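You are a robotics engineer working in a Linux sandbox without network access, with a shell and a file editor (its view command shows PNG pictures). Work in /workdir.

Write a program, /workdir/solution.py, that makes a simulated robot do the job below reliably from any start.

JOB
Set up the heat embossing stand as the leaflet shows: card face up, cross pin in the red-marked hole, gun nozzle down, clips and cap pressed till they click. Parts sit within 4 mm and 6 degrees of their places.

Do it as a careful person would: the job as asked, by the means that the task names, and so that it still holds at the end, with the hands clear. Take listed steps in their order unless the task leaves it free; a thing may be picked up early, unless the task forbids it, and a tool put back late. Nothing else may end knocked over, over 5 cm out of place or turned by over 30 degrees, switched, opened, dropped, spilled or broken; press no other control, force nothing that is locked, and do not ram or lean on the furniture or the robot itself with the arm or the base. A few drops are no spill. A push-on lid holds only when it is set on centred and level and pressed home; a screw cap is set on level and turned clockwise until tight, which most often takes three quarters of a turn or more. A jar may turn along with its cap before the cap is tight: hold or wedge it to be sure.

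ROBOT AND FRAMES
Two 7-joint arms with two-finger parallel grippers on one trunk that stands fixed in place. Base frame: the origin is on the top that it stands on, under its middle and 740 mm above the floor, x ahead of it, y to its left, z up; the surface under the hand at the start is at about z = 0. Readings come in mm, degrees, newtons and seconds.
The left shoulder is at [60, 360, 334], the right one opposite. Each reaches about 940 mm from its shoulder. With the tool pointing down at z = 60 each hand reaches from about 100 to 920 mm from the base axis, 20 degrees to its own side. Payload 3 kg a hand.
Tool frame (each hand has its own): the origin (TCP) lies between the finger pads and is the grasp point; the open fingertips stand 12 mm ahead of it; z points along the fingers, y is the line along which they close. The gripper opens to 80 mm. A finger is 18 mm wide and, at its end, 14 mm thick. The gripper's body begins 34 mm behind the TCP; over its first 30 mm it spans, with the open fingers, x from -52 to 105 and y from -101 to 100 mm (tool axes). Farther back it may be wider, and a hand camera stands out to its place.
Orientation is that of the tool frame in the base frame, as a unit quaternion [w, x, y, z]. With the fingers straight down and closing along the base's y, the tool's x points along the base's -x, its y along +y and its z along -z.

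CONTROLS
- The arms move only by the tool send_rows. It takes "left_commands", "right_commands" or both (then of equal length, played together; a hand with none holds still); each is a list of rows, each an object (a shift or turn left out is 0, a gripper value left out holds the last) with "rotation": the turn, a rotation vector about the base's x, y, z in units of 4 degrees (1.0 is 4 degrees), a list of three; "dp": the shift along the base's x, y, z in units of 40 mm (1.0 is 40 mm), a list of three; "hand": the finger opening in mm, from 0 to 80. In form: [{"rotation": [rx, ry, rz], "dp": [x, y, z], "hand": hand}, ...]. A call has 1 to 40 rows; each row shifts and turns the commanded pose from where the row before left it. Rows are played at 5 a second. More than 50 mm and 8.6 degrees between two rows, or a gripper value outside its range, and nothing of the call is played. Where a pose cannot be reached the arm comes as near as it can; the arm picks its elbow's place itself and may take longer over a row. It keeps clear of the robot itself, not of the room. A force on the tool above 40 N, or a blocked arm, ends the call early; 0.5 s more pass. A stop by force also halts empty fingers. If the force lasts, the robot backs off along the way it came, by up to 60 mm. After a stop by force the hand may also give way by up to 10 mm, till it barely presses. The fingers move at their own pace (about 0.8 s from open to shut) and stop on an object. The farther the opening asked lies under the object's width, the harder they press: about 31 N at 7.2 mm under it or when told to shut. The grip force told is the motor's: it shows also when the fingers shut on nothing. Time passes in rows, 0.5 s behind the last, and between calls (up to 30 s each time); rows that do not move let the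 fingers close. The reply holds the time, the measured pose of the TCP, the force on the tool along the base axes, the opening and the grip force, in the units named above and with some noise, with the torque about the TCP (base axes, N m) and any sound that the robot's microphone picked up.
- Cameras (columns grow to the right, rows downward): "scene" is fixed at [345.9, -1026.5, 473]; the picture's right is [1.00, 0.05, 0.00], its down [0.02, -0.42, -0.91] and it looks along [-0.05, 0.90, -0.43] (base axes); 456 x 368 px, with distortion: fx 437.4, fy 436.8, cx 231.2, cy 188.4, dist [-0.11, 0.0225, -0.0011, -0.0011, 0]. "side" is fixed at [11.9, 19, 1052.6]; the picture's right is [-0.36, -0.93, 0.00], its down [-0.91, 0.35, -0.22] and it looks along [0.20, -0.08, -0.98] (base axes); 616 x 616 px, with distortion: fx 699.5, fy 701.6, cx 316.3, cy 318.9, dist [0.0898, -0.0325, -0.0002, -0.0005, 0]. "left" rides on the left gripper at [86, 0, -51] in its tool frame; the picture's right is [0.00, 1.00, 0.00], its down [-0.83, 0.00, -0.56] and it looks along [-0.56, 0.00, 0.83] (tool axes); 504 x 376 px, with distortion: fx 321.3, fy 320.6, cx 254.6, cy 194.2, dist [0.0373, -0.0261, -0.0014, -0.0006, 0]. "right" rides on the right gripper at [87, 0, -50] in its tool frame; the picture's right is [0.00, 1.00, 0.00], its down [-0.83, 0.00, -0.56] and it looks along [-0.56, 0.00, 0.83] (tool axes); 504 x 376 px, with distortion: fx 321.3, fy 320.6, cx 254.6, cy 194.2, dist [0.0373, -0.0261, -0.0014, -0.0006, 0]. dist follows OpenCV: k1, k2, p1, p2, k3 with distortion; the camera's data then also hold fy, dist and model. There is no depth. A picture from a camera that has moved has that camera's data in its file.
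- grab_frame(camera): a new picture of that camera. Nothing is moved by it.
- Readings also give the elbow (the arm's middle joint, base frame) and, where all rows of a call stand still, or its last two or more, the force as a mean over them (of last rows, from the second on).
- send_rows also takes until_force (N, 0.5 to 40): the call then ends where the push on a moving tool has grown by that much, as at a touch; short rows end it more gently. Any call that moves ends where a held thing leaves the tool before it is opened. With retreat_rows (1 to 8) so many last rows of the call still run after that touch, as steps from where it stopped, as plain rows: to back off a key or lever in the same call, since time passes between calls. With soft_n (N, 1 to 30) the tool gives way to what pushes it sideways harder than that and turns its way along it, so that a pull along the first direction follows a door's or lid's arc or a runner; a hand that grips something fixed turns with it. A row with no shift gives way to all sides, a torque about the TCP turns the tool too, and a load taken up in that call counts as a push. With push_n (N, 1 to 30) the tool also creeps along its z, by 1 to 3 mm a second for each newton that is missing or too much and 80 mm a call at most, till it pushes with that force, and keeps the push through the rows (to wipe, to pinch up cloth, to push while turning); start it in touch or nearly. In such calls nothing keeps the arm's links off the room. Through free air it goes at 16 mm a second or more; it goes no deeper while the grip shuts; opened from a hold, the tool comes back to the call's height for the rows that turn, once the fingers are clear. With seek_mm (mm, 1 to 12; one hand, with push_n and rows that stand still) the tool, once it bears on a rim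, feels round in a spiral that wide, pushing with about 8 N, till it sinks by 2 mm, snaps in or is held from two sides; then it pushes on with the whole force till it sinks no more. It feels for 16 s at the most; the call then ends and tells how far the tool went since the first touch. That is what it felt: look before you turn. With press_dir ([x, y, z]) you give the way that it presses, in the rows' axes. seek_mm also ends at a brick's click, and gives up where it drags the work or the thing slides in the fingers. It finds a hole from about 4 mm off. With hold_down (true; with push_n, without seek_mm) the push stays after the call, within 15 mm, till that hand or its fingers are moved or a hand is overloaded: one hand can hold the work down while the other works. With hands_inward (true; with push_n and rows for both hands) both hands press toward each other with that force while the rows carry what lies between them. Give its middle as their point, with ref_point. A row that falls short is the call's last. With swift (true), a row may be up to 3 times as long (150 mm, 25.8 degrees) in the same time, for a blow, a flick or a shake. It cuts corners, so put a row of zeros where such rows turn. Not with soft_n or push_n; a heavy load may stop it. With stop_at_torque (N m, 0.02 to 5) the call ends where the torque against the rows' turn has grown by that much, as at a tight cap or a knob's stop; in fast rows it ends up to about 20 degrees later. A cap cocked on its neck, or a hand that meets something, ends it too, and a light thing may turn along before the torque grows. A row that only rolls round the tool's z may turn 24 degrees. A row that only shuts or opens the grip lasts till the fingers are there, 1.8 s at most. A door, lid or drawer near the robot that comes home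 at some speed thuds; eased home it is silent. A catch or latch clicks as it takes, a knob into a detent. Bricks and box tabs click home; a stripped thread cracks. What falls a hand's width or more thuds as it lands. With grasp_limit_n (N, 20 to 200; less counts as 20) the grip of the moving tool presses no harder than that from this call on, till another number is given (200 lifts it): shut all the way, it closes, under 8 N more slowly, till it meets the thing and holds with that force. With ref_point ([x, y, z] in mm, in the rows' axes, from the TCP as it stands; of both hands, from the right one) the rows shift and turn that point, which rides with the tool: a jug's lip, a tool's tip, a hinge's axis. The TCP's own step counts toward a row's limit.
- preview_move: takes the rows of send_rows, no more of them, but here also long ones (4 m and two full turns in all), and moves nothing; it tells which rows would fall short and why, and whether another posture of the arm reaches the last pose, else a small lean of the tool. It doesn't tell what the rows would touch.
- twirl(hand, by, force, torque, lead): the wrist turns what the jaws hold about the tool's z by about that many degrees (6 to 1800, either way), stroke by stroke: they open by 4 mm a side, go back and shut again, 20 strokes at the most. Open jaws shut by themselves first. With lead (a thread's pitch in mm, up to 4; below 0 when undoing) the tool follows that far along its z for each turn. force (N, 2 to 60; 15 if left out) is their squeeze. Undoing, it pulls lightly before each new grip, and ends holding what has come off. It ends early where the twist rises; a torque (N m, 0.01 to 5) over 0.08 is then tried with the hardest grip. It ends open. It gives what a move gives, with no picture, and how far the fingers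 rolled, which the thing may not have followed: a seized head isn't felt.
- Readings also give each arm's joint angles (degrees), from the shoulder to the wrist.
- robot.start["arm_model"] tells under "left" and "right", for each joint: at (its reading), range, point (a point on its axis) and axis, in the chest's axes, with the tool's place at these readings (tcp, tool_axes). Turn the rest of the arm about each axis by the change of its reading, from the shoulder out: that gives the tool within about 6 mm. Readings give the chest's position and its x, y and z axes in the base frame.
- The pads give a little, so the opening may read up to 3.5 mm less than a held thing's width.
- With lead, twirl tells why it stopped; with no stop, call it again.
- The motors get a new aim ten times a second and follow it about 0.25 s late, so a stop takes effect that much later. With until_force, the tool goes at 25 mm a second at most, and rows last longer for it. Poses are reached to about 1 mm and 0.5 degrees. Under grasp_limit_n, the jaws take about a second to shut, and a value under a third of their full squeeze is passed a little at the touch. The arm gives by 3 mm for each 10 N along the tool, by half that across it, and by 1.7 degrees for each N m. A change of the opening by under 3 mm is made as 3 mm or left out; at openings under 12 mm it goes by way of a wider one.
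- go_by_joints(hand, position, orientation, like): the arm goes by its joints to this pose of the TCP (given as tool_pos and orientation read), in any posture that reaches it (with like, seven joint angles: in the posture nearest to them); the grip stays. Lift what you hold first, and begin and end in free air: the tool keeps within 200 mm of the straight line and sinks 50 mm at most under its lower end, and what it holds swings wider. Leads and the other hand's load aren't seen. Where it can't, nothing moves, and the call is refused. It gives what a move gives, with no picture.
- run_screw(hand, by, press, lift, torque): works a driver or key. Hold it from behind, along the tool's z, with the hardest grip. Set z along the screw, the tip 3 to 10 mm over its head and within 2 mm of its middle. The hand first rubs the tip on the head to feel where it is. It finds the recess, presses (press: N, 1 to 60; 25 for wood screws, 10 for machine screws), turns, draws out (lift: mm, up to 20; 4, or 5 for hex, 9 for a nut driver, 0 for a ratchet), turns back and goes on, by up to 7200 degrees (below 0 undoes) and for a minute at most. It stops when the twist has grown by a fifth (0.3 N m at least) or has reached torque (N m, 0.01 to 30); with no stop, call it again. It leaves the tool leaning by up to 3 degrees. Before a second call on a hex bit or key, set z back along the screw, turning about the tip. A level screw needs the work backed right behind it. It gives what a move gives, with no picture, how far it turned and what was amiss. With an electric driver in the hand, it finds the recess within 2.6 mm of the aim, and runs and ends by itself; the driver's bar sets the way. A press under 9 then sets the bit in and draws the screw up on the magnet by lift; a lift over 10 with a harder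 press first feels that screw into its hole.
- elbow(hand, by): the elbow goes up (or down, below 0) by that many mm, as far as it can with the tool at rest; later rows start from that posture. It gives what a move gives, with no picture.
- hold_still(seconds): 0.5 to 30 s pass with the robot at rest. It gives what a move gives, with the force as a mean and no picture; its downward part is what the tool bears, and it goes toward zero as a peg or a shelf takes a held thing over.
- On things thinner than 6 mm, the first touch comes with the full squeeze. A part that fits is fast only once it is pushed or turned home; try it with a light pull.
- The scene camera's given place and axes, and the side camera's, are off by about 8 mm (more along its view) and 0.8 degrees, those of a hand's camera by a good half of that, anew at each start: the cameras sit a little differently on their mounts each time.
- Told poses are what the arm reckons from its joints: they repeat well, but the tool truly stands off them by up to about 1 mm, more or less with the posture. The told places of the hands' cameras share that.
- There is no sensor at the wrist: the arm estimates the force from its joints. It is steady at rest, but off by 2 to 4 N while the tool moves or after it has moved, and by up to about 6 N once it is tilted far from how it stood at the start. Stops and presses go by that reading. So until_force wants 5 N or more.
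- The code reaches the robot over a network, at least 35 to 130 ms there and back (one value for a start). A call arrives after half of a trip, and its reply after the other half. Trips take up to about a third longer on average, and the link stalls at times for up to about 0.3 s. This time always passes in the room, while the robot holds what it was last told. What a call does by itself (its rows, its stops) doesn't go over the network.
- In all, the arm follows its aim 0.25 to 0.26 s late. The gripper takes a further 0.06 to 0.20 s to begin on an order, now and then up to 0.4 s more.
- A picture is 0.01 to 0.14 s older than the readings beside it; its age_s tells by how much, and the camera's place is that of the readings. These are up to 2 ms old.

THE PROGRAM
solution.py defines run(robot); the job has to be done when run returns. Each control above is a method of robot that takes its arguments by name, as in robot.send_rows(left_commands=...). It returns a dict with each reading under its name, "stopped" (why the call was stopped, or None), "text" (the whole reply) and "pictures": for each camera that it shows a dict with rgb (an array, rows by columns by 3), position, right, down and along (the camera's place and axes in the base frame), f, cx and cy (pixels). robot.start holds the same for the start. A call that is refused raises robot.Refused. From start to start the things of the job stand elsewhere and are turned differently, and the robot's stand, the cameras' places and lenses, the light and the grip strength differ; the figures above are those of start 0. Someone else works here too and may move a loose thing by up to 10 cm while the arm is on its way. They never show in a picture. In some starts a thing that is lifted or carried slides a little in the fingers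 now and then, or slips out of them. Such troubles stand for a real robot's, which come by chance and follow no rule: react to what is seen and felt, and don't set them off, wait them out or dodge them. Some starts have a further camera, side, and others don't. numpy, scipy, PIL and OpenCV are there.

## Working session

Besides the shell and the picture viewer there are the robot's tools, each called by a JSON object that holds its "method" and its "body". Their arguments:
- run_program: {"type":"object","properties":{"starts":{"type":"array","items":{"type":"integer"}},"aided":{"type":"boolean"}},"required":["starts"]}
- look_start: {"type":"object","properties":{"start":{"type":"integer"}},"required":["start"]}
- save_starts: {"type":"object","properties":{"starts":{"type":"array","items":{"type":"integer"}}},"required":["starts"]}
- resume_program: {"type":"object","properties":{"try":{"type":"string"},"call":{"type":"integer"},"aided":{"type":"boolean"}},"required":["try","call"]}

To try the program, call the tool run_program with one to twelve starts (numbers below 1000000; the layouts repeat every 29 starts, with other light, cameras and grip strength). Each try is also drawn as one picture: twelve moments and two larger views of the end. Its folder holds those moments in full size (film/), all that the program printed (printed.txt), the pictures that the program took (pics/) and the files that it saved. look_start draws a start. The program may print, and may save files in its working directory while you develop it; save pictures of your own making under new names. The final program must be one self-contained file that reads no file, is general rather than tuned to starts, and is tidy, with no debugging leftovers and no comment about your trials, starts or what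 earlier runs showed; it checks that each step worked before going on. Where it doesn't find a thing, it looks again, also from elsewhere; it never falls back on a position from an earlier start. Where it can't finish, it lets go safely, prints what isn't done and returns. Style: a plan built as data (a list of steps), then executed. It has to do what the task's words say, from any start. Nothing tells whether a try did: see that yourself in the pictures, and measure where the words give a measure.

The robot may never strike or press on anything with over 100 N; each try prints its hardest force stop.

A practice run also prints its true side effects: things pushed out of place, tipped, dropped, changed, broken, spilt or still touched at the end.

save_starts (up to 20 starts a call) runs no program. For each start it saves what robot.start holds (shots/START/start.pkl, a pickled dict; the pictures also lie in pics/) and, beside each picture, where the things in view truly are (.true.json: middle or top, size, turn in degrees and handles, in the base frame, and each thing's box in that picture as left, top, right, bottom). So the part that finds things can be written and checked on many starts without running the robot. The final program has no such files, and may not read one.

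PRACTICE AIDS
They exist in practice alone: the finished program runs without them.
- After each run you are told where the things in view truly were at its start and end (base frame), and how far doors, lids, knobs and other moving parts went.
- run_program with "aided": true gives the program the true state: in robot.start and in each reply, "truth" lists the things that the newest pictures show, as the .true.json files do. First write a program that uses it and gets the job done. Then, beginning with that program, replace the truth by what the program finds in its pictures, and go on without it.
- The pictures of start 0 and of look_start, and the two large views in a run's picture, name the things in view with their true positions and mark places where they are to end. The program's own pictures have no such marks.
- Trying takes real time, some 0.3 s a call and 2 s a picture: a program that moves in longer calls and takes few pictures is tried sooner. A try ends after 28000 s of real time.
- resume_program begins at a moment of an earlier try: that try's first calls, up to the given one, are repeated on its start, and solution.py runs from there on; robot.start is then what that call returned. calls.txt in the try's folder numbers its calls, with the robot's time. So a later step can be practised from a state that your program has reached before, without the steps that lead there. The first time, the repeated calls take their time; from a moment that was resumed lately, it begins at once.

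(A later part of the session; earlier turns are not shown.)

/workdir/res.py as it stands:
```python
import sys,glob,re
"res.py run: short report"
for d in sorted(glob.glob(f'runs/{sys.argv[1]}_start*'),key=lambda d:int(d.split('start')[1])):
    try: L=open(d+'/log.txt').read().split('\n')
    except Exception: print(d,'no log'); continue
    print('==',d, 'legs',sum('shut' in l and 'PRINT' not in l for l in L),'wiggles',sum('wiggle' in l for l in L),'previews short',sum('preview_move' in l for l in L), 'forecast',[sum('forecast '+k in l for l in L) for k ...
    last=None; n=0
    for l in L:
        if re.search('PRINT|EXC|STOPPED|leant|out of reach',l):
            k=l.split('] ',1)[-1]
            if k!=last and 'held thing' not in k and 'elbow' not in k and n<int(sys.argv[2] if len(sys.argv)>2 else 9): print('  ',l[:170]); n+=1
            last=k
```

{"method": "run_program", "body": {"starts": [157,140,31,165,166,167,168,169,170,171], "aided": true}}

```text
start 157: the program ran to its end; ended at 753 s after 527 calls; force stops 0; side effects: none; picture: runs/057_start157/film.png
truly, at the start (base frame, mm): gold powder pot middle [298.0, -107.0, 28.0], turned -70.0 degrees; copper powder pot middle [182.0, -308.0, 17.0], turned -87.0 degrees; silver powder pot middle [248.0, -224.0, 28.0], turned 170.0 degrees; white tile middle [495.0, 57.0, 13.0], turned 179.0 degrees; powdered card middle [380.0, 105.0, 20.0], turned -90.0 degrees; square column middle [490.0, -15.0, 88.0], turned -90.0 degrees; cross pin middle [406.0, -388.0, 18.0], turned 152.0 degrees; holder arm middle [372.0, -5.0, 25.0], turned -90.0 degrees; cordless heat gun middle [496.0, -460.0, 32.0], turned -180.0 degrees; red clip middle [177.0, 85.0, 9.0], turned -76.0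 degrees; red clip middle [291.0, 106.0, 18.0], turned -73.0 degrees; column cap middle [324.0, -218.0, 17.0], turned 0.0 degrees; stand base middle [430.0, -200.0, 31.0], turned -90.0 degrees; purple project board middle [385.0, -200.0, 16.0], turned -90.0 degrees; heat stand leaflet middle [679.0, -175.0, 133.0], turned -92.0 degrees; napkin middle [431.0, 361.0, 27.0], its own corners [[329.0, 467.0, 45.0], [367.0, 330.0, 0.0], [522.0, 266.0, 8.0], [581.0, 347.0, 15.0]], 23% lying open
truly, at the end (base frame, mm): gold powder pot middle [381.0, -286.0, 42.0], turned -10.0 degrees; copper powder pot middle [430.0, -286.0, 42.0], turned -147.0 degrees; silver powder pot middle [481.0, -286.0, 42.0], turned -101.0 degrees; white tile middle [403.0, -164.0, 27.0], turned -90.0 degrees; powdered card middle [402.0, -164.0, 33.0], turned -90.0 degrees; square column middle [476.0, -165.0, 102.0], turned -90.0 degrees; cross pin middle [476.0, -171.0, 110.0], turned 1.0 degrees; holder arm middle [432.0, -165.0, 126.0], turned -90.0 degrees; cordless heat gun middle [397.0, -164.0, 175.0], turned -89.0 degrees; red clip middle [402.0, -218.0, 44.0], turned 163.0 degrees; red clip middle [402.0, -112.0, 44.0], turned -124.0 degrees; column cap middle [474.0, -164.0, 181.0], turned 40.0 degrees; heat stand leaflet middle [679.0, -175.0, 133.0], turned -92.0 degrees
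The stand is set up.

start 140: the program ran to its end; ended at 711 s after 479 calls; force stops 0; side effects: none; picture: runs/057_start140/film.png
truly, at the start (base frame, mm): gold powder pot middle [244.0, -89.0, 28.0], turned 36.0 degrees; copper powder pot middle [245.0, -199.0, 28.0], turned -155.0 degrees; silver powder pot middle [146.0, -78.0, 19.0], turned -100.0 degrees; white tile middle [407.0, 223.0, 13.0], turned 105.0 degrees; powdered card middle [330.0, 205.0, 20.0], turned -90.0 degrees; square column middle [440.0, 85.0, 88.0], turned -90.0 degrees; cross pin middle [356.0, -288.0, 18.0], turned 152.0 degrees; holder arm middle [322.0, 95.0, 25.0], turned -90.0 degrees; cordless heat gun middle [446.0, -360.0, 32.0], turned -180.0 degrees; red clip middle [117.0, 205.0, 9.0], turned -67.0 degrees; red clip middle [164.0, 280.0, 16.0], turned 170.0 degrees; column cap middle [160.0, 74.0, 13.0], turned -92.0 degrees; heat stand leaflet middle [620.0, -122.0, 133.0], turned -90.0 degrees; stand base middle [380.0, -100.0, 31.0], turned -90.0 degrees; teal ribbon reel middle [670.0, -600.0, 10.0], turned 90.0 degrees; napkin middle [381.0, 461.0, 27.0], its own corners [[279.0, 567.0, 45.0], [317.0, 430.0, 0.0], [472.0, 366.0, 8.0], [531.0, 447.0, 15.0]], 23% lying open
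truly, at the end (base frame, mm): gold powder pot middle [330.0, -185.0, 42.0], turned 36.0 degrees; copper powder pot middle [381.0, -186.0, 42.0], turned -165.0 degrees; silver powder pot middle [430.0, -186.0, 42.0], turned -141.0 degrees; white tile middle [353.0, -64.0, 27.0], turned 90.0 degrees; powdered card middle [352.0, -65.0, 33.0], turned -90.0 degrees; square column middle [426.0, -65.0, 102.0], turned -90.0 degrees; cross pin middle [426.0, -68.0, 110.0], turned -178.0 degrees; holder arm middle [382.0, -65.0, 126.0], turned -90.0 degrees; cordless heat gun middle [347.0, -65.0, 175.0], turned -81.0 degrees; red clip middle [352.0, -118.0, 44.0], turned -33.0 degrees; red clip middle [352.0, -12.0, 44.0], turned 30.0 degrees; column cap middle [424.0, -65.0, 181.0], turned -172.0 degrees
The stand is set up.

start 31: the program ran to its end; ended at 615 s after 471 calls; force stops 0; side effects: none; picture: runs/057_start31/film.png
truly, at the start (base frame, mm): gold powder pot middle [302.0, -46.0, 28.0], turned -70.0 degrees; copper powder pot middle [181.0, -44.0, 19.0], turned -38.0 degrees; silver powder pot middle [235.0, -126.0, 28.0], turned 143.0 degrees; white tile middle [513.0, 240.0, 13.0], turned 54.0 degrees; powdered card middle [380.0, 205.0, 20.0], turned -90.0 degrees; square column middle [490.0, 85.0, 88.0], turned -90.0 degrees; cross pin middle [406.0, -288.0, 18.0], turned 152.0 degrees; holder arm middle [372.0, 95.0, 25.0], turned -90.0 degrees; cordless heat gun middle [496.0, -360.0, 32.0], turned -180.0 degrees; red clip middle [208.0, 237.0, 14.0], turned 13.0 degrees; red clip middle [293.0, 189.0, 18.0], turned -14.0 degrees; column cap middle [211.0, 15.0, 13.0], turned 1.0 degrees; heat stand leaflet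 middle [685.0, -142.0, 133.0], turned -90.0 degrees; stand base middle [430.0, -100.0, 31.0], turned -90.0 degrees; purple project board middle [385.0, -100.0, 16.0], turned -90.0 degrees; napkin middle [431.0, 461.0, 27.0], its own corners [[329.0, 567.0, 45.0], [367.0, 430.0, 0.0], [522.0, 366.0, 8.0], [581.0, 447.0, 15.0]], 23% lying open
truly, at the end (base frame, mm): gold powder pot middle [381.0, -186.0, 42.0], turned -70.0 degrees; copper powder pot middle [431.0, -186.0, 42.0], turned -87.0 degrees; silver powder pot middle [480.0, -186.0, 42.0], turned 124.0 degrees; white tile middle [402.0, -65.0, 27.0], turned 90.0 degrees; powdered card middle [403.0, -65.0, 33.0], turned -90.0 degrees; square column middle [476.0, -65.0, 102.0], turned -90.0 degrees; cross pin middle [476.0, -68.0, 110.0], turned -177.0 degrees; holder arm middle [432.0, -65.0, 126.0], turned -90.0 degrees; cordless heat gun middle [397.0, -64.0, 175.0], turned -71.0 degrees; red clip middle [402.0, -12.0, 44.0], turned -8.0 degrees; red clip middle [402.0, -118.0, 44.0], turned -63.0 degrees; column cap middle [474.0, -65.0, 181.0], turned 102.0 degrees
Trying again, as the column has left the fingers.
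The stand is set up.

start 165: the program ran to its end; ended at 606 s after 456 calls; force stops 0; side effects: none; picture: runs/057_start165/film.png
truly, at the start (base frame, mm): gold powder pot middle [247.0, 1.0, 28.0], turned -119.0 degrees; copper powder pot middle [151.0, -23.0, 23.0], turned 22.0 degrees; silver powder pot middle [188.0, -87.0, 28.0], turned -44.0 degrees; white tile middle [472.0, 291.0, 13.0], turned -125.0 degrees; powdered card middle [330.0, 255.0, 20.0], turned -90.0 degrees; square column middle [440.0, 135.0, 88.0], turned -90.0 degrees; cross pin middle [356.0, -238.0, 18.0], turned 152.0 degrees; holder arm middle [321.0, 145.0, 25.0], turned -90.0 degrees; cordless heat gun middle [446.0, -310.0, 32.0], turned -180.0 degrees; red clip middle [215.0, 262.0, 18.0], turned -57.0 degrees; red clip middle [117.0, 164.0, 9.0], turned 180.0 degrees; column cap middle [102.0, 79.0, 8.0], turned 9.0 degrees; heat stand leaflet middle [615.0, -50.0, 133.0], turned -90.0 degrees; stand base middle [380.0, -50.0, 31.0], turned -90.0 degrees; purple project board middle [335.0, -50.0, 16.0], turned -90.0 degrees; napkin middle [380.0, 511.0, 27.0], its own corners [[279.0, 617.0, 45.0], [317.0, 480.0, 0.0], [472.0, 416.0, 8.0], [531.0, 497.0, 15.0]], 23% lying open
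truly, at the end (base frame, mm): gold powder pot middle [330.0, -136.0, 42.0], turned -148.0 degrees; copper powder pot middle [380.0, -136.0, 42.0], turned 113.0 degrees; silver powder pot middle [430.0, -136.0, 42.0], turned -49.0 degrees; white tile middle [352.0, -14.0, 27.0], turned -90.0 degrees; powdered card middle [351.0, -16.0, 33.0], turned -90.0 degrees; square column middle [426.0, -15.0, 102.0], turned -90.0 degrees; cross pin middle [426.0, -20.0, 110.0], turned -178.0 degrees; holder arm middle [382.0, -15.0, 126.0], turned -90.0 degrees; cordless heat gun middle [347.0, -15.0, 175.0], turned -62.0 degrees; red clip middle [352.0, -68.0, 44.0], turned -37.0 degrees; red clip middle [352.0, 38.0, 44.0], turned 149.0 degrees; column cap middle [424.0, -15.0, 181.0], turned -101.0 degrees
The silver pot seems to have been moved.
The stand is set up.

start 166: the program ran to its end; ended at 560 s after 417 calls; force stops 0; side effects: none; picture: runs/057_start166/film.png
truly, at the start (base frame, mm): gold powder pot middle [178.0, 1.0, 19.0], turned -77.0 degrees; copper powder pot middle [305.0, -32.0, 28.0], turned 110.0 degrees; silver powder pot middle [289.0, -159.0, 28.0], turned 159.0 degrees; white tile middle [560.0, 245.0, 11.0], turned -117.0 degrees; powdered card middle [380.0, 205.0, 20.0], turned -90.0 degrees; square column middle [490.0, 85.0, 88.0], turned -90.0 degrees; cross pin middle [405.0, -288.0, 18.0], turned 152.0 degrees; holder arm middle [372.0, 95.0, 25.0], turned -90.0 degrees; cordless heat gun middle [496.0, -360.0, 32.0], turned -180.0 degrees; red clip middle [258.0, 203.0, 18.0], turned -123.0 degrees; red clip middle [297.0, 338.0, 9.0], turned 13.0 degrees; column cap middle [308.0, 26.0, 17.0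], turned 2.0 degrees; heat stand leaflet middle [677.0, -113.0, 133.0], turned -91.0 degrees; stand base middle [430.0, -100.0, 31.0], turned -90.0 degrees; purple project board middle [385.0, -100.0, 16.0], turned -90.0 degrees; napkin middle [431.0, 461.0, 27.0], its own corners [[329.0, 567.0, 45.0], [367.0, 430.0, 0.0], [522.0, 365.0, 8.0], [581.0, 446.0, 15.0]], 23% lying open
truly, at the end (base frame, mm): gold powder pot middle [380.0, -186.0, 42.0], turned -157.0 degrees; copper powder pot middle [431.0, -186.0, 42.0], turned 79.0 degrees; silver powder pot middle [481.0, -186.0, 42.0], turned 139.0 degrees; white tile middle [401.0, -65.0, 27.0], turned -90.0 degrees; powdered card middle [404.0, -65.0, 33.0], turned -90.0 degrees; square column middle [476.0, -65.0, 102.0], turned -90.0 degrees; cross pin middle [476.0, -68.0, 110.0], turned -177.0 degrees; holder arm middle [432.0, -65.0, 126.0], turned -90.0 degrees; cordless heat gun middle [397.0, -64.0, 175.0], turned -72.0 degrees; red clip middle [402.0, -12.0, 44.0], turned -153.0 degrees; red clip middle [402.0, -118.0, 44.0], turned 42.0 degrees; column cap middle [474.0, -65.0, 181.0], turned -19.0 degrees
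The stand is set up.

start 167: the program ran to its end; ended at 727 s after 492 calls; force stops 0; side effects: none; picture: runs/057_start167/film.png
truly, at the start (base frame, mm): gold powder pot middle [126.0, -38.0, 17.0], turned -90.0 degrees; copper powder pot middle [128.0, -159.0, 19.0], turned -79.0 degrees; silver powder pot middle [201.0, 53.0, 28.0], turned 169.0 degrees; white tile middle [469.0, 310.0, 13.0], turned -69.0 degrees; powdered card middle [330.0, 255.0, 20.0], turned -90.0 degrees; square column middle [440.0, 135.0, 88.0], turned -90.0 degrees; cross pin middle [355.0, -238.0, 18.0], turned 152.0 degrees; holder arm middle [322.0, 145.0, 25.0], turned -90.0 degrees; cordless heat gun middle [446.0, -310.0, 32.0], turned -180.0 degrees; red clip middle [213.0, 206.0, 18.0], turned -67.0 degrees; red clip middle [184.0, 329.0, 18.0], turned -65.0 degrees; column cap middle [204.0, 132.0, 17.0], turned 33.0 degrees; heat stand leaflet middle [629.0, 37.0, 133.0], turned -90.0 degrees; stand base middle [380.0, -50.0, 31.0], turned -90.0 degrees; purple project board middle [335.0, -50.0, 16.0], turned -90.0 degrees; napkin middle [381.0, 511.0, 27.0], its own corners [[279.0, 617.0, 45.0], [317.0, 480.0, 0.0], [472.0, 415.0, 8.0], [531.0, 496.0, 15.0]], 23% lying open
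truly, at the end (base frame, mm): gold powder pot middle [331.0, -136.0, 42.0], turned 128.0 degrees; copper powder pot middle [380.0, -136.0, 42.0], turned -79.0 degrees; silver powder pot middle [431.0, -135.0, 42.0], turned 110.0 degrees; white tile middle [352.0, -14.0, 27.0], turned -90.0 degrees; powdered card middle [351.0, -15.0, 33.0], turned -90.0 degrees; square column middle [426.0, -15.0, 102.0], turned -90.0 degrees; cross pin middle [426.0, -19.0, 110.0], turned -179.0 degrees; holder arm middle [382.0, -15.0, 126.0], turned -90.0 degrees; cordless heat gun middle [347.0, -15.0, 175.0], turned -62.0 degrees; red clip middle [352.0, 38.0, 44.0], turned -88.0 degrees; red clip middle [352.0, -68.0, 44.0], turned -75.0 degrees; column cap middle [424.0, -15.0, 181.0], turned 3.0 degrees
The stand is set up.

start 168: the program ran to its end; ended at 654 s after 462 calls; force stops 0; side effects: none; picture: runs/057_start168/film.png
truly, at the start (base frame, mm): gold powder pot middle [203.0, -116.0, 19.0], turned -149.0 degrees; copper powder pot middle [200.0, -39.0, 23.0], turned -71.0 degrees; silver powder pot middle [275.0, -174.0, 28.0], turned -59.0 degrees; white tile middle [373.0, 298.0, 12.0], turned -61.0 degrees; powdered card middle [380.0, 205.0, 20.0], turned -90.0 degrees; square column middle [490.0, 85.0, 88.0], turned -90.0 degrees; cross pin middle [405.0, -288.0, 18.0], turned 152.0 degrees; holder arm middle [378.0, 93.0, 25.0], turned 70.0 degrees; cordless heat gun middle [496.0, -360.0, 32.0], turned -180.0 degrees; red clip middle [171.0, 211.0, 9.0], turned 146.0 degrees; red clip middle [258.0, 298.0, 15.0], turned -9.0 degrees; column cap middle [120.0, 49.0, 8.0], turned 45.0 degrees; heat stand leaflet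 middle [676.0, -102.0, 133.0], turned -91.0 degrees; stand base middle [430.0, -100.0, 31.0], turned -90.0 degrees; purple project board middle [385.0, -100.0, 16.0], turned -90.0 degrees; napkin middle [431.0, 461.0, 27.0], its own corners [[329.0, 567.0, 45.0], [367.0, 430.0, 0.0], [522.0, 365.0, 8.0], [581.0, 446.0, 15.0]], 23% lying open
truly, at the end (base frame, mm): gold powder pot middle [381.0, -187.0, 42.0], turned -129.0 degrees; copper powder pot middle [430.0, -187.0, 42.0], turned -130.0 degrees; silver powder pot middle [480.0, -187.0, 42.0], turned -79.0 degrees; white tile middle [403.0, -64.0, 27.0], turned -90.0 degrees; powdered card middle [402.0, -65.0, 33.0], turned -90.0 degrees; square column middle [476.0, -65.0, 102.0], turned -90.0 degrees; cross pin middle [476.0, -69.0, 110.0], turned -175.0 degrees; holder arm middle [432.0, -65.0, 126.0], turned -90.0 degrees; cordless heat gun middle [397.0, -63.0, 175.0], turned -74.0 degrees; red clip middle [402.0, -118.0, 44.0], turned 156.0 degrees; red clip middle [402.0, -12.0, 44.0], turned -8.0 degrees; column cap middle [474.0, -64.0, 181.0], turned 19.0 degrees
Trying again, as the cap is not where it was.
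The stand is set up.

start 169: the program ran to its end; ended at 692 s after 462 calls; force stops 0; side effects: none; picture: runs/057_start169/film.png
truly, at the start (base frame, mm): gold powder pot middle [244.0, -89.0, 28.0], turned 35.0 degrees; copper powder pot middle [245.0, -199.0, 28.0], turned -155.0 degrees; silver powder pot middle [146.0, -78.0, 19.0], turned -100.0 degrees; white tile middle [407.0, 223.0, 13.0], turned 105.0 degrees; powdered card middle [330.0, 205.0, 20.0], turned -90.0 degrees; square column middle [440.0, 85.0, 88.0], turned -90.0 degrees; cross pin middle [355.0, -288.0, 18.0], turned 152.0 degrees; holder arm middle [322.0, 95.0, 25.0], turned -90.0 degrees; cordless heat gun middle [446.0, -360.0, 32.0], turned -180.0 degrees; red clip middle [117.0, 205.0, 9.0], turned -67.0 degrees; red clip middle [164.0, 280.0, 16.0], turned 170.0 degrees; column cap middle [160.0, 74.0, 13.0], turned -92.0 degrees; heat stand leaflet middle [620.0, -122.0, 133.0], turned -90.0 degrees; stand base middle [380.0, -100.0, 31.0], turned -90.0 degrees; purple project board middle [335.0, -100.0, 16.0], turned -90.0 degrees
truly, at the end (base frame, mm): gold powder pot middle [330.0, -186.0, 42.0], turned 35.0 degrees; copper powder pot middle [380.0, -187.0, 42.0], turned -164.0 degrees; silver powder pot middle [429.0, -186.0, 42.0], turned -140.0 degrees; white tile middle [352.0, -65.0, 27.0], turned 90.0 degrees; powdered card middle [352.0, -65.0, 33.0], turned -90.0 degrees; square column middle [426.0, -65.0, 102.0], turned -90.0 degrees; cross pin middle [426.0, -69.0, 110.0], turned -179.0 degrees; holder arm middle [382.0, -65.0, 126.0], turned -90.0 degrees; cordless heat gun middle [347.0, -64.0, 175.0], turned -82.0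 degrees; red clip middle [352.0, -118.0, 44.0], turned -38.0 degrees; red clip middle [352.0, -12.0, 44.0], turned 45.0 degrees; column cap middle [423.0, -65.0, 181.0], turned 168.0 degrees
The stand is set up.

start 170: the program ran to its end; ended at 736 s after 512 calls; force stops 0; side effects: none; picture: runs/057_start170/film.png
truly, at the start (base frame, mm): gold powder pot middle [184.0, -44.0, 17.0], turned 91.0 degrees; copper powder pot middle [281.0, -24.0, 28.0], turned 98.0 degrees; silver powder pot middle [262.0, -187.0, 28.0], turned 35.0 degrees; white tile middle [506.0, 273.0, 13.0], turned -131.0 degrees; powdered card middle [380.0, 205.0, 20.0], turned -90.0 degrees; square column middle [490.0, 85.0, 88.0], turned -90.0 degrees; cross pin middle [405.0, -288.0, 18.0], turned 152.0 degrees; holder arm middle [372.0, 95.0, 25.0], turned -90.0 degrees; cordless heat gun middle [496.0, -360.0, 32.0], turned -180.0 degrees; red clip middle [168.0, 200.0, 9.0], turned -139.0 degrees; red clip middle [223.0, 117.0, 18.0], turned 126.0 degrees; column cap middle [187.0, 12.0, 8.0], turned 14.0 degrees; heat stand leaflet middle [671.0, -115.0, 133.0], turned -92.0 degrees; stand base middle [430.0, -100.0, 31.0], turned -90.0 degrees; purple project board middle [385.0, -100.0, 16.0], turned -90.0 degrees; napkin middle [431.0, 461.0, 27.0], its own corners [[329.0, 567.0, 45.0], [367.0, 430.0, 0.0], [522.0, 365.0, 8.0], [581.0, 446.0, 15.0]], 23% lying open
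truly, at the end (base frame, mm): gold powder pot middle [380.0, -186.0, 42.0], turned -101.0 degrees; copper powder pot middle [431.0, -186.0, 42.0], turned 68.0 degrees; silver powder pot middle [480.0, -186.0, 42.0], turned 15.0 degrees; white tile middle [403.0, -65.0, 27.0], turned -90.0 degrees; powdered card middle [402.0, -65.0, 33.0], turned -90.0 degrees; square column middle [476.0, -65.0, 102.0], turned -90.0 degrees; cross pin middle [476.0, -70.0, 110.0], turned -1.0 degrees; holder arm middle [432.0, -65.0, 126.0], turned -90.0 degrees; cordless heat gun middle [397.0, -64.0, 175.0], turned -71.0 degrees; red clip middle [402.0, -118.0, 44.0], turned 99.0 degrees; red clip middle [402.0, -12.0, 44.0], turned 145.0 degrees; column cap middle [474.0, -65.0, 181.0], turned 54.0 degrees
Trying again, as the fingers shut to 0 mm, which does not fit the first clip.
The stand is set up.

start 171: the program ran to its end; ended at 795 s after 580 calls; force stops 0; side effects: none; picture: runs/057_start171/film.png
truly, at the start (base frame, mm): gold powder pot middle [224.0, 7.0, 28.0], turned 11.0 degrees; copper powder pot middle [200.0, -49.0, 28.0], turned 64.0 degrees; silver powder pot middle [126.0, -117.0, 17.0], turned -107.0 degrees; white tile middle [416.0, 331.0, 13.0], turned 118.0 degrees; powdered card middle [330.0, 255.0, 20.0], turned -90.0 degrees; square column middle [440.0, 135.0, 88.0], turned -90.0 degrees; cross pin middle [356.0, -238.0, 18.0], turned 152.0 degrees; holder arm middle [358.0, 171.0, 25.0], turned -92.0 degrees; cordless heat gun middle [446.0, -310.0, 32.0], turned -180.0 degrees; red clip middle [230.0, 270.0, 18.0], turned -90.0 degrees; red clip middle [115.0, 173.0, 9.0], turned -65.0 degrees; column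 cap middle [205.0, 141.0, 17.0], turned 35.0 degrees; heat stand leaflet middle [625.0, -102.0, 133.0], turned -91.0 degrees; stand base middle [380.0, -50.0, 31.0], turned -90.0 degrees; napkin middle [380.0, 511.0, 27.0], its own corners [[279.0, 617.0, 45.0], [317.0, 480.0, 0.0], [472.0, 416.0, 8.0], [531.0, 497.0, 15.0]], 23% lying open; purple project board middle [335.0, -50.0, 16.0], turned -90.0 degrees
truly, at the end (base frame, mm): gold powder pot middle [331.0, -136.0, 42.0], turned 70.0 degrees; copper powder pot middle [380.0, -135.0, 42.0], turned 135.0 degrees; silver powder pot middle [429.0, -136.0, 42.0], turned 35.0 degrees; white tile middle [352.0, -15.0, 27.0], turned 90.0 degrees; powdered card middle [352.0, -15.0, 33.0], turned -90.0 degrees; square column middle [426.0, -15.0, 102.0], turned 90.0 degrees; cross pin middle [426.0, -18.0, 110.0], turned -180.0 degrees; holder arm middle [382.0, -15.0, 126.0], turned -90.0 degrees; cordless heat gun middle [347.0, -14.0, 175.0], turned -71.0 degrees; red clip middle [352.0, -68.0, 44.0], turned -50.0 degrees; red clip middle [352.0, 38.0, 44.0], turned -95.0 degrees; column cap middle [423.0, -15.0, 181.0], turned -40.0 degrees
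Trying again, as the gold pot has left the fingers.
Trying again, as the silver pot has left the fingers.
Trying again, as the silver pot has slid too far in the fingers.
Trying again, as the column has left the fingers.
The stand is set up.
```

```bash
cd /workdir; python3 res.py 057 2>&1 | tail -40; cat runs/057_start171/log.txt | cut -c1-220 | head -150
```

```text
== runs/057_start31 legs 14 wiggles 2 previews short 0 forecast [0, 0, 0] stage 2 [471 615] cpu 123 MB 260 elbow [374. 378. -419.]
   [257 324] PRINT Trying again, as the column has left the fingers.
   [469 606] PRINT The stand is set up.
== runs/057_start140 legs 14 wiggles 1 previews short 0 forecast [0, 0, 0] stage 6 [479 711] cpu 180 MB 261 elbow [378. 420. -439.]
   [477 700] PRINT The stand is set up.
== runs/057_start157 legs 16 wiggles 3 previews short 0 forecast [0, 0, 1] stage 8 [527 752] cpu 128 MB 259 elbow [413. 396. -391.]
   [525 742] PRINT The stand is set up.
== runs/057_start165 legs 13 wiggles 1 previews short 0 forecast [0, 0, 0] stage 2 [456 606] cpu 131 MB 260 elbow [397. 409. -481.]
   [201 261] PRINT The silver pot seems to have been moved.
   [454 594] PRINT The stand is set up.
== runs/057_start166 legs 13 wiggles 1 previews short 0 forecast [0, 0, 0] stage 2 [417 560] cpu 99 MB 260 elbow [384. 393. -420.]
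   [415 552] PRINT The stand is set up.
== runs/057_start167 legs 14 wiggles 7 previews short 0 forecast [6, 6, 0] stage 6 [492 727] cpu 116 MB 260 elbow [376. 397. -439.]
   [490 716] PRINT The stand is set up.
== runs/057_start168 legs 13 wiggles 4 previews short 0 forecast [0, 0, 0] stage 2 [462 654] cpu 130 MB 260 elbow [371. 387. -403.]
   [348 487] PRINT Trying again, as the cap is not where it was.
   [460 646] PRINT The stand is set up.
== runs/057_start169 legs 14 wiggles 2 previews short 0 forecast [0, 0, 0] stage 6 [462 692] cpu 177 MB 260 elbow [374. 407. -437.]
   [460 681] PRINT The stand is set up.
== runs/057_start170 legs 15 wiggles 5 previews short 0 forecast [9, 8, 0] stage 4 [512 736] cpu 133 MB 259 elbow [387. 372. -418.]
   [121 176] PRINT Trying again, as the fingers shut to 0 mm, which does not fit the first clip.
   [510 730] PRINT The stand is set up.
== runs/057_start171 legs 18 wiggles 1 previews short 0 forecast [4, 0, 0] stage 5 [580 795] cpu 139 MB 259 elbow [396. 397. -434.]
   [179 235] PRINT Trying again, as the gold pot has left the fingers.
   [279 365] PRINT Trying again, as the silver pot has left the fingers.
   [329 446] PRINT Trying again, as the silver pot has slid too far in the fingers.
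   [382 513] PRINT Trying again, as the column has left the fingers.
   [578 784] PRINT The stand is set up.
[54 53] find gun e[-0.5 -0.5 -0. ] lean 90.0/90
[54 53] find holder e[-1.7 -0.9 -0. ] lean 0.0/0 yaw -2.0/-92
[54 53] find card e[-1.4 -0.9 -0.8] lean 0.0/0 yaw 0.3/-90
[54 53] find tile e[-1.3 -0.6 -0. ] lean 0.0/0 yaw 27.7/118
[54 53] find column e[-0.9 -0.2 -0.2] lean 0.0/0 yaw 0.1/-90
[54 53] find pin e[-0.8 -1. -0. ] lean 90.0/91
[54 53] find first clip e[-1.3 -0.9 -0. ] lean 0.0/0
[54 53] find second clip e[-0.5 -1.2 -0. ] lean 0.0/0
[54 53] find gold pot e[-0.4 -1. -0.2] lean 0.0/0
[54 53] find copper pot e[-0.1 -1. -0.2] lean 0.0/0
[54 53] find silver pot e[0.2 -0.4 -0.2] lean 88.0/88
[54 53] find cap e[-0.4 -1.1 -0. ] lean 0.0/0
[54 53] leg tile left [420. 321. 25.] tilt 16 cam 118 -> [352. -26. 38.] tilt 16 cam 90 2.0s
[60 88] refine tile e[-1.2 -0.5 -0. ] lean 0.0/0 yaw 27.7/118 0.83 13
[60 88] leg tile left [420. 321. 25.] tilt 16 cam 118 -> [352. -26. 38.] tilt 16 cam 90 2.1s
[66 97] shut 55.4 [6. 18. 0. 152. -36. 24. -21.] [325. 17. 22. -39.]
[70 102] load tile e[-0.3 -0.6 -0.6] lean 0.6/0 yaw -179.8/90 0.78
[70 102] track base e[0.1 -0.5 -1.1] lean 0.0/0 yaw 0.3/-90 0.62 |
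[71 104] settle [-0.2 0.3 -0.2] [32. 28. 22. 128. -29. 44. -13.] [453. 10. 41. -28.]
[72 106] short 0.1
[76 110] track base e[-0.2 -0.4 -0.9] lean 0.0/0 yaw 0.2/-90 0.64 |
[76 110] confirm ok tile e[-0.9 -0.9 -0.6] lean 0.2/0 yaw -179.9/90 0.92
[76 110] leg card right [329. 254. 31.] tilt 0 cam -90 -> [352. -15. 44.] tilt 0 cam -90 0.1s
[84 121] refine card e[-1.2 -1. -0.4] lean 2.9/0 yaw -0.0/-90 0.53 13
[84 121] leg card right [328. 254. 31.] tilt 3 cam -90 -> [352. -15. 44.] tilt 0 cam -90 0.1s
[90 128] shut 53.1 [56. 47. 11. 97. -18. 38. -11.] [588. 3. 36. -21.]
[94 132] load card e[-0.4 0.7 -1. ] lean 1.5/3 yaw -0.2/-90 0.65
[94 132] track base e[0.1 0.3 -1.6] lean 0.0/0 yaw -0.2/-90 0.51 |
[97 137] settle [-0.5 0.2 -0.1] [42. 18. 7. 145. -12. 17. -30.] [369. 2. 17. -39.]
[98 139] feel touch [0.8 -0.3 2.6] F [0.4, -1.6, 0.4] gap 53.1
[98 139] short 0.6
[102 143] track base e[-0.1 0.2 -1.9] lean 0.0/0 yaw -0.1/-90 0.56 |
[102 143] confirm ok card e[0.5 -0.2 -1.7] lean 0.1/0 yaw 0.4/-90 0.65
[102 143] leg first clip right [229. 269. 28.] tilt 10 cam -50 -> [352. -68. 52.] tilt 10 cam -10 1.1s
[108 148] refine first clip e[0.5 -1. -0. ] lean 0.0/0 0.71 1
[108 148] leg first clip right [230. 269. 28.] tilt 10 cam -50 -> [352. -68. 52.] tilt 10 cam -10 1.1s
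[114 156] shut 16.8 [53. 45. 21. 106. -14. 27. -50.] [554. 10. 27. -63.]
[118 160] load first clip e[1.5 -0.3 -0.3] lean 0.4/0 0.43
[118 160] track base e[0.1 0.1 -1.6] lean 0.0/0 yaw -0.1/-90 0.76 |
[120 163] settle [-0.3 0. 0.3] [1. 18. 38. 149. -10. 24. -122.] [351. 9. 25. -134.]
[121 165] feel touch [0.7 0. 4.6] F [1.2, -0.7, 1.8] gap 16.8
[121 165] short 2.6
[124 168] send_rows heard = snap -0.4 13.9
[129 174] track base e[0. 0.1 -1.5] lean 0.0/0 yaw -0.1/-90 0.75 |
[129 174] confirm ok first clip e[0.5 0.1 -1. ] lean 0.2/0 0.82
[129 174] leg second clip right [115. 172. 17.] tilt 0 cam -50 -> [352. 38. 50.] tilt 0 cam -80 1.1s
[135 179] refine second clip e[0. -0.9 -0. ] lean 0.0/0 0.47 13
[135 179] leg second clip right [115. 172. 17.] tilt 0 cam -50 -> [352. 38. 50.] tilt 0 cam -80 1.1s
[142 188] shut 16.5 [61. 35. 20. 127. -29. 23. -25.] [458. 0. 20. -46.]
[146 192] load second clip e[-0.1 -1.6 0.1] lean 0.1/0 0.63
[146 192] track base e[0.3 0. -1.7] lean 0.0/0 yaw -0.1/-90 0.64 |
[149 196] settle [-0.1 -0.1 -0.5] [36. 22. 15. 138. -16. 22. -35.] [410. 0. 22. -46.]
[150 198] feel touch [-0.1 0.3 10.4] F [2.2, -0.2, 1.0] gap 16.5
[151 202] wiggle [353.1 36.9 56.4] [1.1, 0.1, 1.4]
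[152 204] feel touch [-0.5 -0.3 5.1] F [1.7, -0.6, 4.2] gap 16.5
[152 204] short 3.1
[155 207] send_rows heard = snap -1.0 14.9
[160 212] track base e[0.2 0.2 -1.8] lean 0.0/0 yaw 0.1/-90 0.66 |
[160 212] confirm ok second clip e[-0. -0.3 -0.8] lean 0.4/0 0.80
[160 212] leg gold pot left [224. 6. 40.] tilt 12 cam 100 -> [330. -136. 53.] tilt 12 cam 60 1.0s
[168 222] refine gold pot e[-0.4 -0.8 -0.2] lean 0.0/0 0.78 13
[168 222] leg gold pot left [224. 6. 40.] tilt 12 cam 100 -> [330. -136. 53.] tilt 12 cam 60 1.0s
[175 230] shut 34.3 [36. 19. 26. 148. -26. 28. 5.] [352. 3. 27. -11.]
[177 232] STOPPED stopped in row 7 (left hand): the held thing left the tool; the commanded pose is now the measured one
[179 235] PRINT Trying again, as the gold pot has left the fingers.
[191 250] track base e[-0.6 -0.4 -0.9] lean 0.0/0 yaw 0.2/-90 0.69 |
[191 250] find gold pot e[-0.7 -0.8 -0.2] lean 0.0/0
[191 250] leg gold pot left [282. -74. 40.] tilt 0 cam 30 -> [330. -137. 54.] tilt 0 cam 110 1.3s
[196 263] elbow left [203. 242. 603.] -> [175. 226. 609.] [40. 19. 21. 139. -16. 24. -76.] tool moved 0.2
[198 264] refine gold pot e[-0.5 -0.6 -0.2] lean 0.0/0 0.71 4
[198 264] leg gold pot left [283. -74. 40.] tilt 0 cam 30 -> [330. -137. 54.] tilt 0 cam 110 1.3s
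[205 273] shut 34.0 [43. 26. 16. 137. -22. 20. -72.] [409. 0. 19. -88.]
[209 277] load gold pot e[-0.8 -1. -0.1] lean 0.2/0 0.65
[209 277] track base e[-0.8 -0.3 -0.6] lean 0.0/0 yaw 0.3/-90 0.83 |
[211 281] settle [0.2 0.3 -0.2] [57. 28. 4. 124. -5. 28. -5.] [478. 0. 28. -8.]
[212 283] short 0.3
[216 287] track base e[-0.8 -0.4 -0.9] lean 0.0/0 yaw 0.3/-90 0.83 |
[216 287] confirm ok gold pot e[-0.9 -0.8 0. ] lean 0.6/0 0.88
[216 287] leg copper pot left [200. -50. 40.] tilt 6 cam 60 -> [380. -136. 54.] tilt 6 cam 130 0.8s
[222 292] refine copper pot e[-0.2 -0.9 -0.2] lean 0.0/0 0.71 13
[222 292] leg copper pot left [200. -50. 40.] tilt 6 cam 60 -> [380. -136. 54.] tilt 6 cam 130 0.8s
[229 300] shut 34.0 [59. 20. 10. 145. -24. 21. -29.] [369. 6. 20. -43.]
[233 305] load copper pot e[-0.7 -1. -0.4] lean 0.1/0 0.75
[233 305] track base e[-0.6 -0.6 -1.2] lean 0.0/0 yaw 0.3/-90 0.84 |
[236 309] settle [-0.4 -0.2 0.1] [54. 33. 3. 113. -2. 41. 8.] [529. 1. 41. 7.]
[237 312] feel touch [0.1 -0.4 2.6] F [0.3, 0.0, -1.9] gap 34.0
[237 312] short 0.6
[241 316] track base e[-0.7 -0.4 -1.2] lean 0.0/0 yaw 0.3/-90 0.78 |
[241 316] confirm ok copper pot e[-0.4 -0.7 -0.2] lean 0.6/0 0.86
[241 316] leg silver pot left [114. -117. 17.] tilt 4 cam -2 -> [456. 285. 26.] tilt 4 cam 180 STAGE 1.5s
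[247 324] refine silver pot e[0.1 -0.5 -0.2] lean 88.0/88 0.78 13
[247 324] leg silver pot left [114. -117. 17.] tilt 4 cam -2 -> [456. 285. 26.] tilt 4 cam 180 STAGE 1.5s
[253 332] shut 33.0 [61. 29. 17. 136. -43. 18. -64.] [402. 6. 13. -93.]
[257 340] load silver pot e[-0.7 -1. -0. ] lean 87.7/88 0.80
[258 342] settle [0. 0.4 0.2] [-0. 17. 9. 151. -6. 17. 15.] [339. 1. 18. 10.]
[259 345] feel touch [0.1 -0.2 2. ] F [-1.2, -0.4, 0.3] gap 33.0
[259 345] short -0.0
[263 349] track base e[-0.7 -0.4 -1.1] lean 0.0/0 yaw 0.3/-90 0.00 |
[263 349] confirm ok silver pot e[-0.8 -0.6 -0.2] lean 88.3/88 0.86
[263 349] leg silver pot left [455. 284. 26.] tilt 46 cam 180 -> [430. -136. 53.] tilt 42 cam 40 0.5s
[269 353] refine silver pot e[-0.8 -0.6 -0.2] lean 88.0/88 0.72 2
[269 353] leg silver pot left [455. 284. 26.] tilt 46 cam 180 -> [430. -136. 53.] tilt 42 cam 40 0.5s
[275 360] shut 33.7 [-3. 36. 10. 120. 0. 70. 8.] [500. 6. 72. 4.]
[277 362] send_rows heard = thud -0.1 0.8
[277 362] STOPPED stopped in row 7 (left hand): the held thing left the tool; the commanded pose is now the measured one
[279 365] PRINT Trying again, as the silver pot has left the fingers.
[295 388] track base e[-0.2 0.1 -1.6] lean 0.0/0 yaw -0.0/-90 0.39 |
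[295 388] find silver pot e[0.1 -0.8 -0.2] lean 88.0/88
[295 388] leg silver pot right [422. 286. 26.] tilt 22 cam 178 -> [295. -391. 40.] tilt 66 cam 100 STAGE 1.5s
[298 397] forecast none 51 [1. -11. -1. 111. -0. 80. 0.] [302. -431. 58.] tilt 66 cam 100
[298 397] forecast none 51 [1. -11. -1. 111. -0. 80. 0.] [302. -431. 58.] tilt 66 cam 100
[298 397] forecast none 53 [1. -11. -1. 111. -0. 80. 0.] [302. -431. 58.] tilt 66 cam 100
[298 397] forecast none 63 [1. -11. -1. 111. -0. 80. 0.] [302. -431. 58.] tilt 66 cam 100
[303 404] refine silver pot e[-1.7 0.8 -0.2] lean 88.0/88 0.66 1
[303 404] leg silver pot right [420. 287. 26.] tilt 46 cam -2 -> [430. -136. 53.] tilt 42 cam -50 1.6s
[308 413] elbow right [212. -98. 457.] -> [189. -89. 463.] [61. 52. 12. 86. -75. 55. -56.] tool moved 0.4
[310 414] refine silver pot e[0.2 0.3 -0.2] lean 88.0/88 0.77 2
[310 414] leg silver pot right [422. 287. 26.] tilt 46 cam -3 -> [430. -136. 53.] tilt 42 cam -50 1.5s
[316 423] shut 33.7 [60. 58. 11. 81. -76. 52. -57.] [625. 55. 44. -78.]
[320 429] load silver pot e[-0.3 0.2 -1.6] lean 4.6/1 0.64
[320 429] track base e[0.3 0.3 -1.6] lean 0.0/0 yaw -0.2/-90 0.60 |
[324 437] load silver pot e[-1.2 0.5 -2.2] lean 84.5/83 0.63
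[326 441] settle [-0.2 0.4 -0.1] [-13. 17. 7. 151. -7. 57. 1.] [345. 3. 58. -2.]
[327 443] short -2.0
[329 446] PRINT Trying again, as the silver pot has slid too far in the fingers.
[339 457] track base e[0.3 0.3 -1.1] lean 0.0/0 yaw -0.2/-90 0.00 |
[339 457] confirm ok silver pot e[-0.1 -0.7 -0.8] lean 88.1/88 0.80
[339 457] leg silver pot right [308. -392. 26.] tilt 46 cam 180 -> [430. -136. 53.] tilt 42 cam 40 0.5s
[347 467] refine silver pot e[-0.2 -0.4 -0.2] lean 88.0/88 0.58 3
[347 467] leg silver pot right [308. -391. 26.] tilt 46 cam 180 -> [430. -136. 53.] tilt 42 cam 40 0.5s
[354 475] shut 33.7 [-14. 21. 7. 149. -8. 56. 2.] [353. 4. 56. -2.]
[357 484] elbow right [308. -319. 543.] -> [279. -271. 559.] [16. 32. 17. 117. -13. 76. -177.] tool moved 0.4
[359 484] load silver pot e[0.5 1.2 -1. ] lean 1.0/1 0.50
[359 484] track base e[-0.3 0.5 -1.6] lean 0.0/0 yaw -0.1/-90 0.66 |
[360 487] settle [-0.4 -0.2 -0.1] [16. 32. 18. 118. -13. 74. -177.] [507. 5. 73. -184.]
[361 489] feel touch [1.1 0.4 2.1] F [1.2, 1.1, -0.3] gap 33.7
[361 489] short 0.1
[365 493] track base e[-0.3 0.6 -1.4] lean 0.0/0 yaw 0.1/-90 0.67 |
[365 493] confirm ok silver pot e[1. 0.7 -1.3] lean 2.7/0 0.70
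[365 493] leg column right [439. 135. 145.] tilt 0 cam -90 -> [428. -14. 158.] tilt 0 cam -90 0.1s
[371 500] refine column e[-0.4 0.2 -0.2] lean 0.0/0 yaw 2.0/-90 0.60 13
[371 500] leg column right [440. 135. 145.] tilt 0 cam -88 -> [428. -14. 158.] tilt 0 cam -90 0.1s
[378 509] shut 20.1 [46. 27. 6. 110. -4. 43. -37.] [537. 0. 43. -39.]
[380 510] STOPPED stopped in row 4 (right hand): the held thing left the tool; the commanded pose is now the measured one
[382 513] PRINT Trying again, as the column has left the fingers.
[398 534] track base e[0.4 0.2 -1.5] lean 0.0/0 yaw 0.1/-90 0.53 |
[398 534] find column e[0.1 0.6 -0.2] lean 0.0/0 yaw -178.4/-90
[398 534] leg column right [440. 136. 145.] tilt 0 cam 2 -> [428. -15. 158.] tilt 0 cam -180 0.1s
[404 547] refine column e[0.1 0.2 -0.2] lean 0.0/0 yaw -178.9/-90 0.61 4
[404 547] leg column right [440. 135. 145.] tilt 0 cam 1 -> [428. -15. 158.] tilt 0 cam -180 0.1s
```

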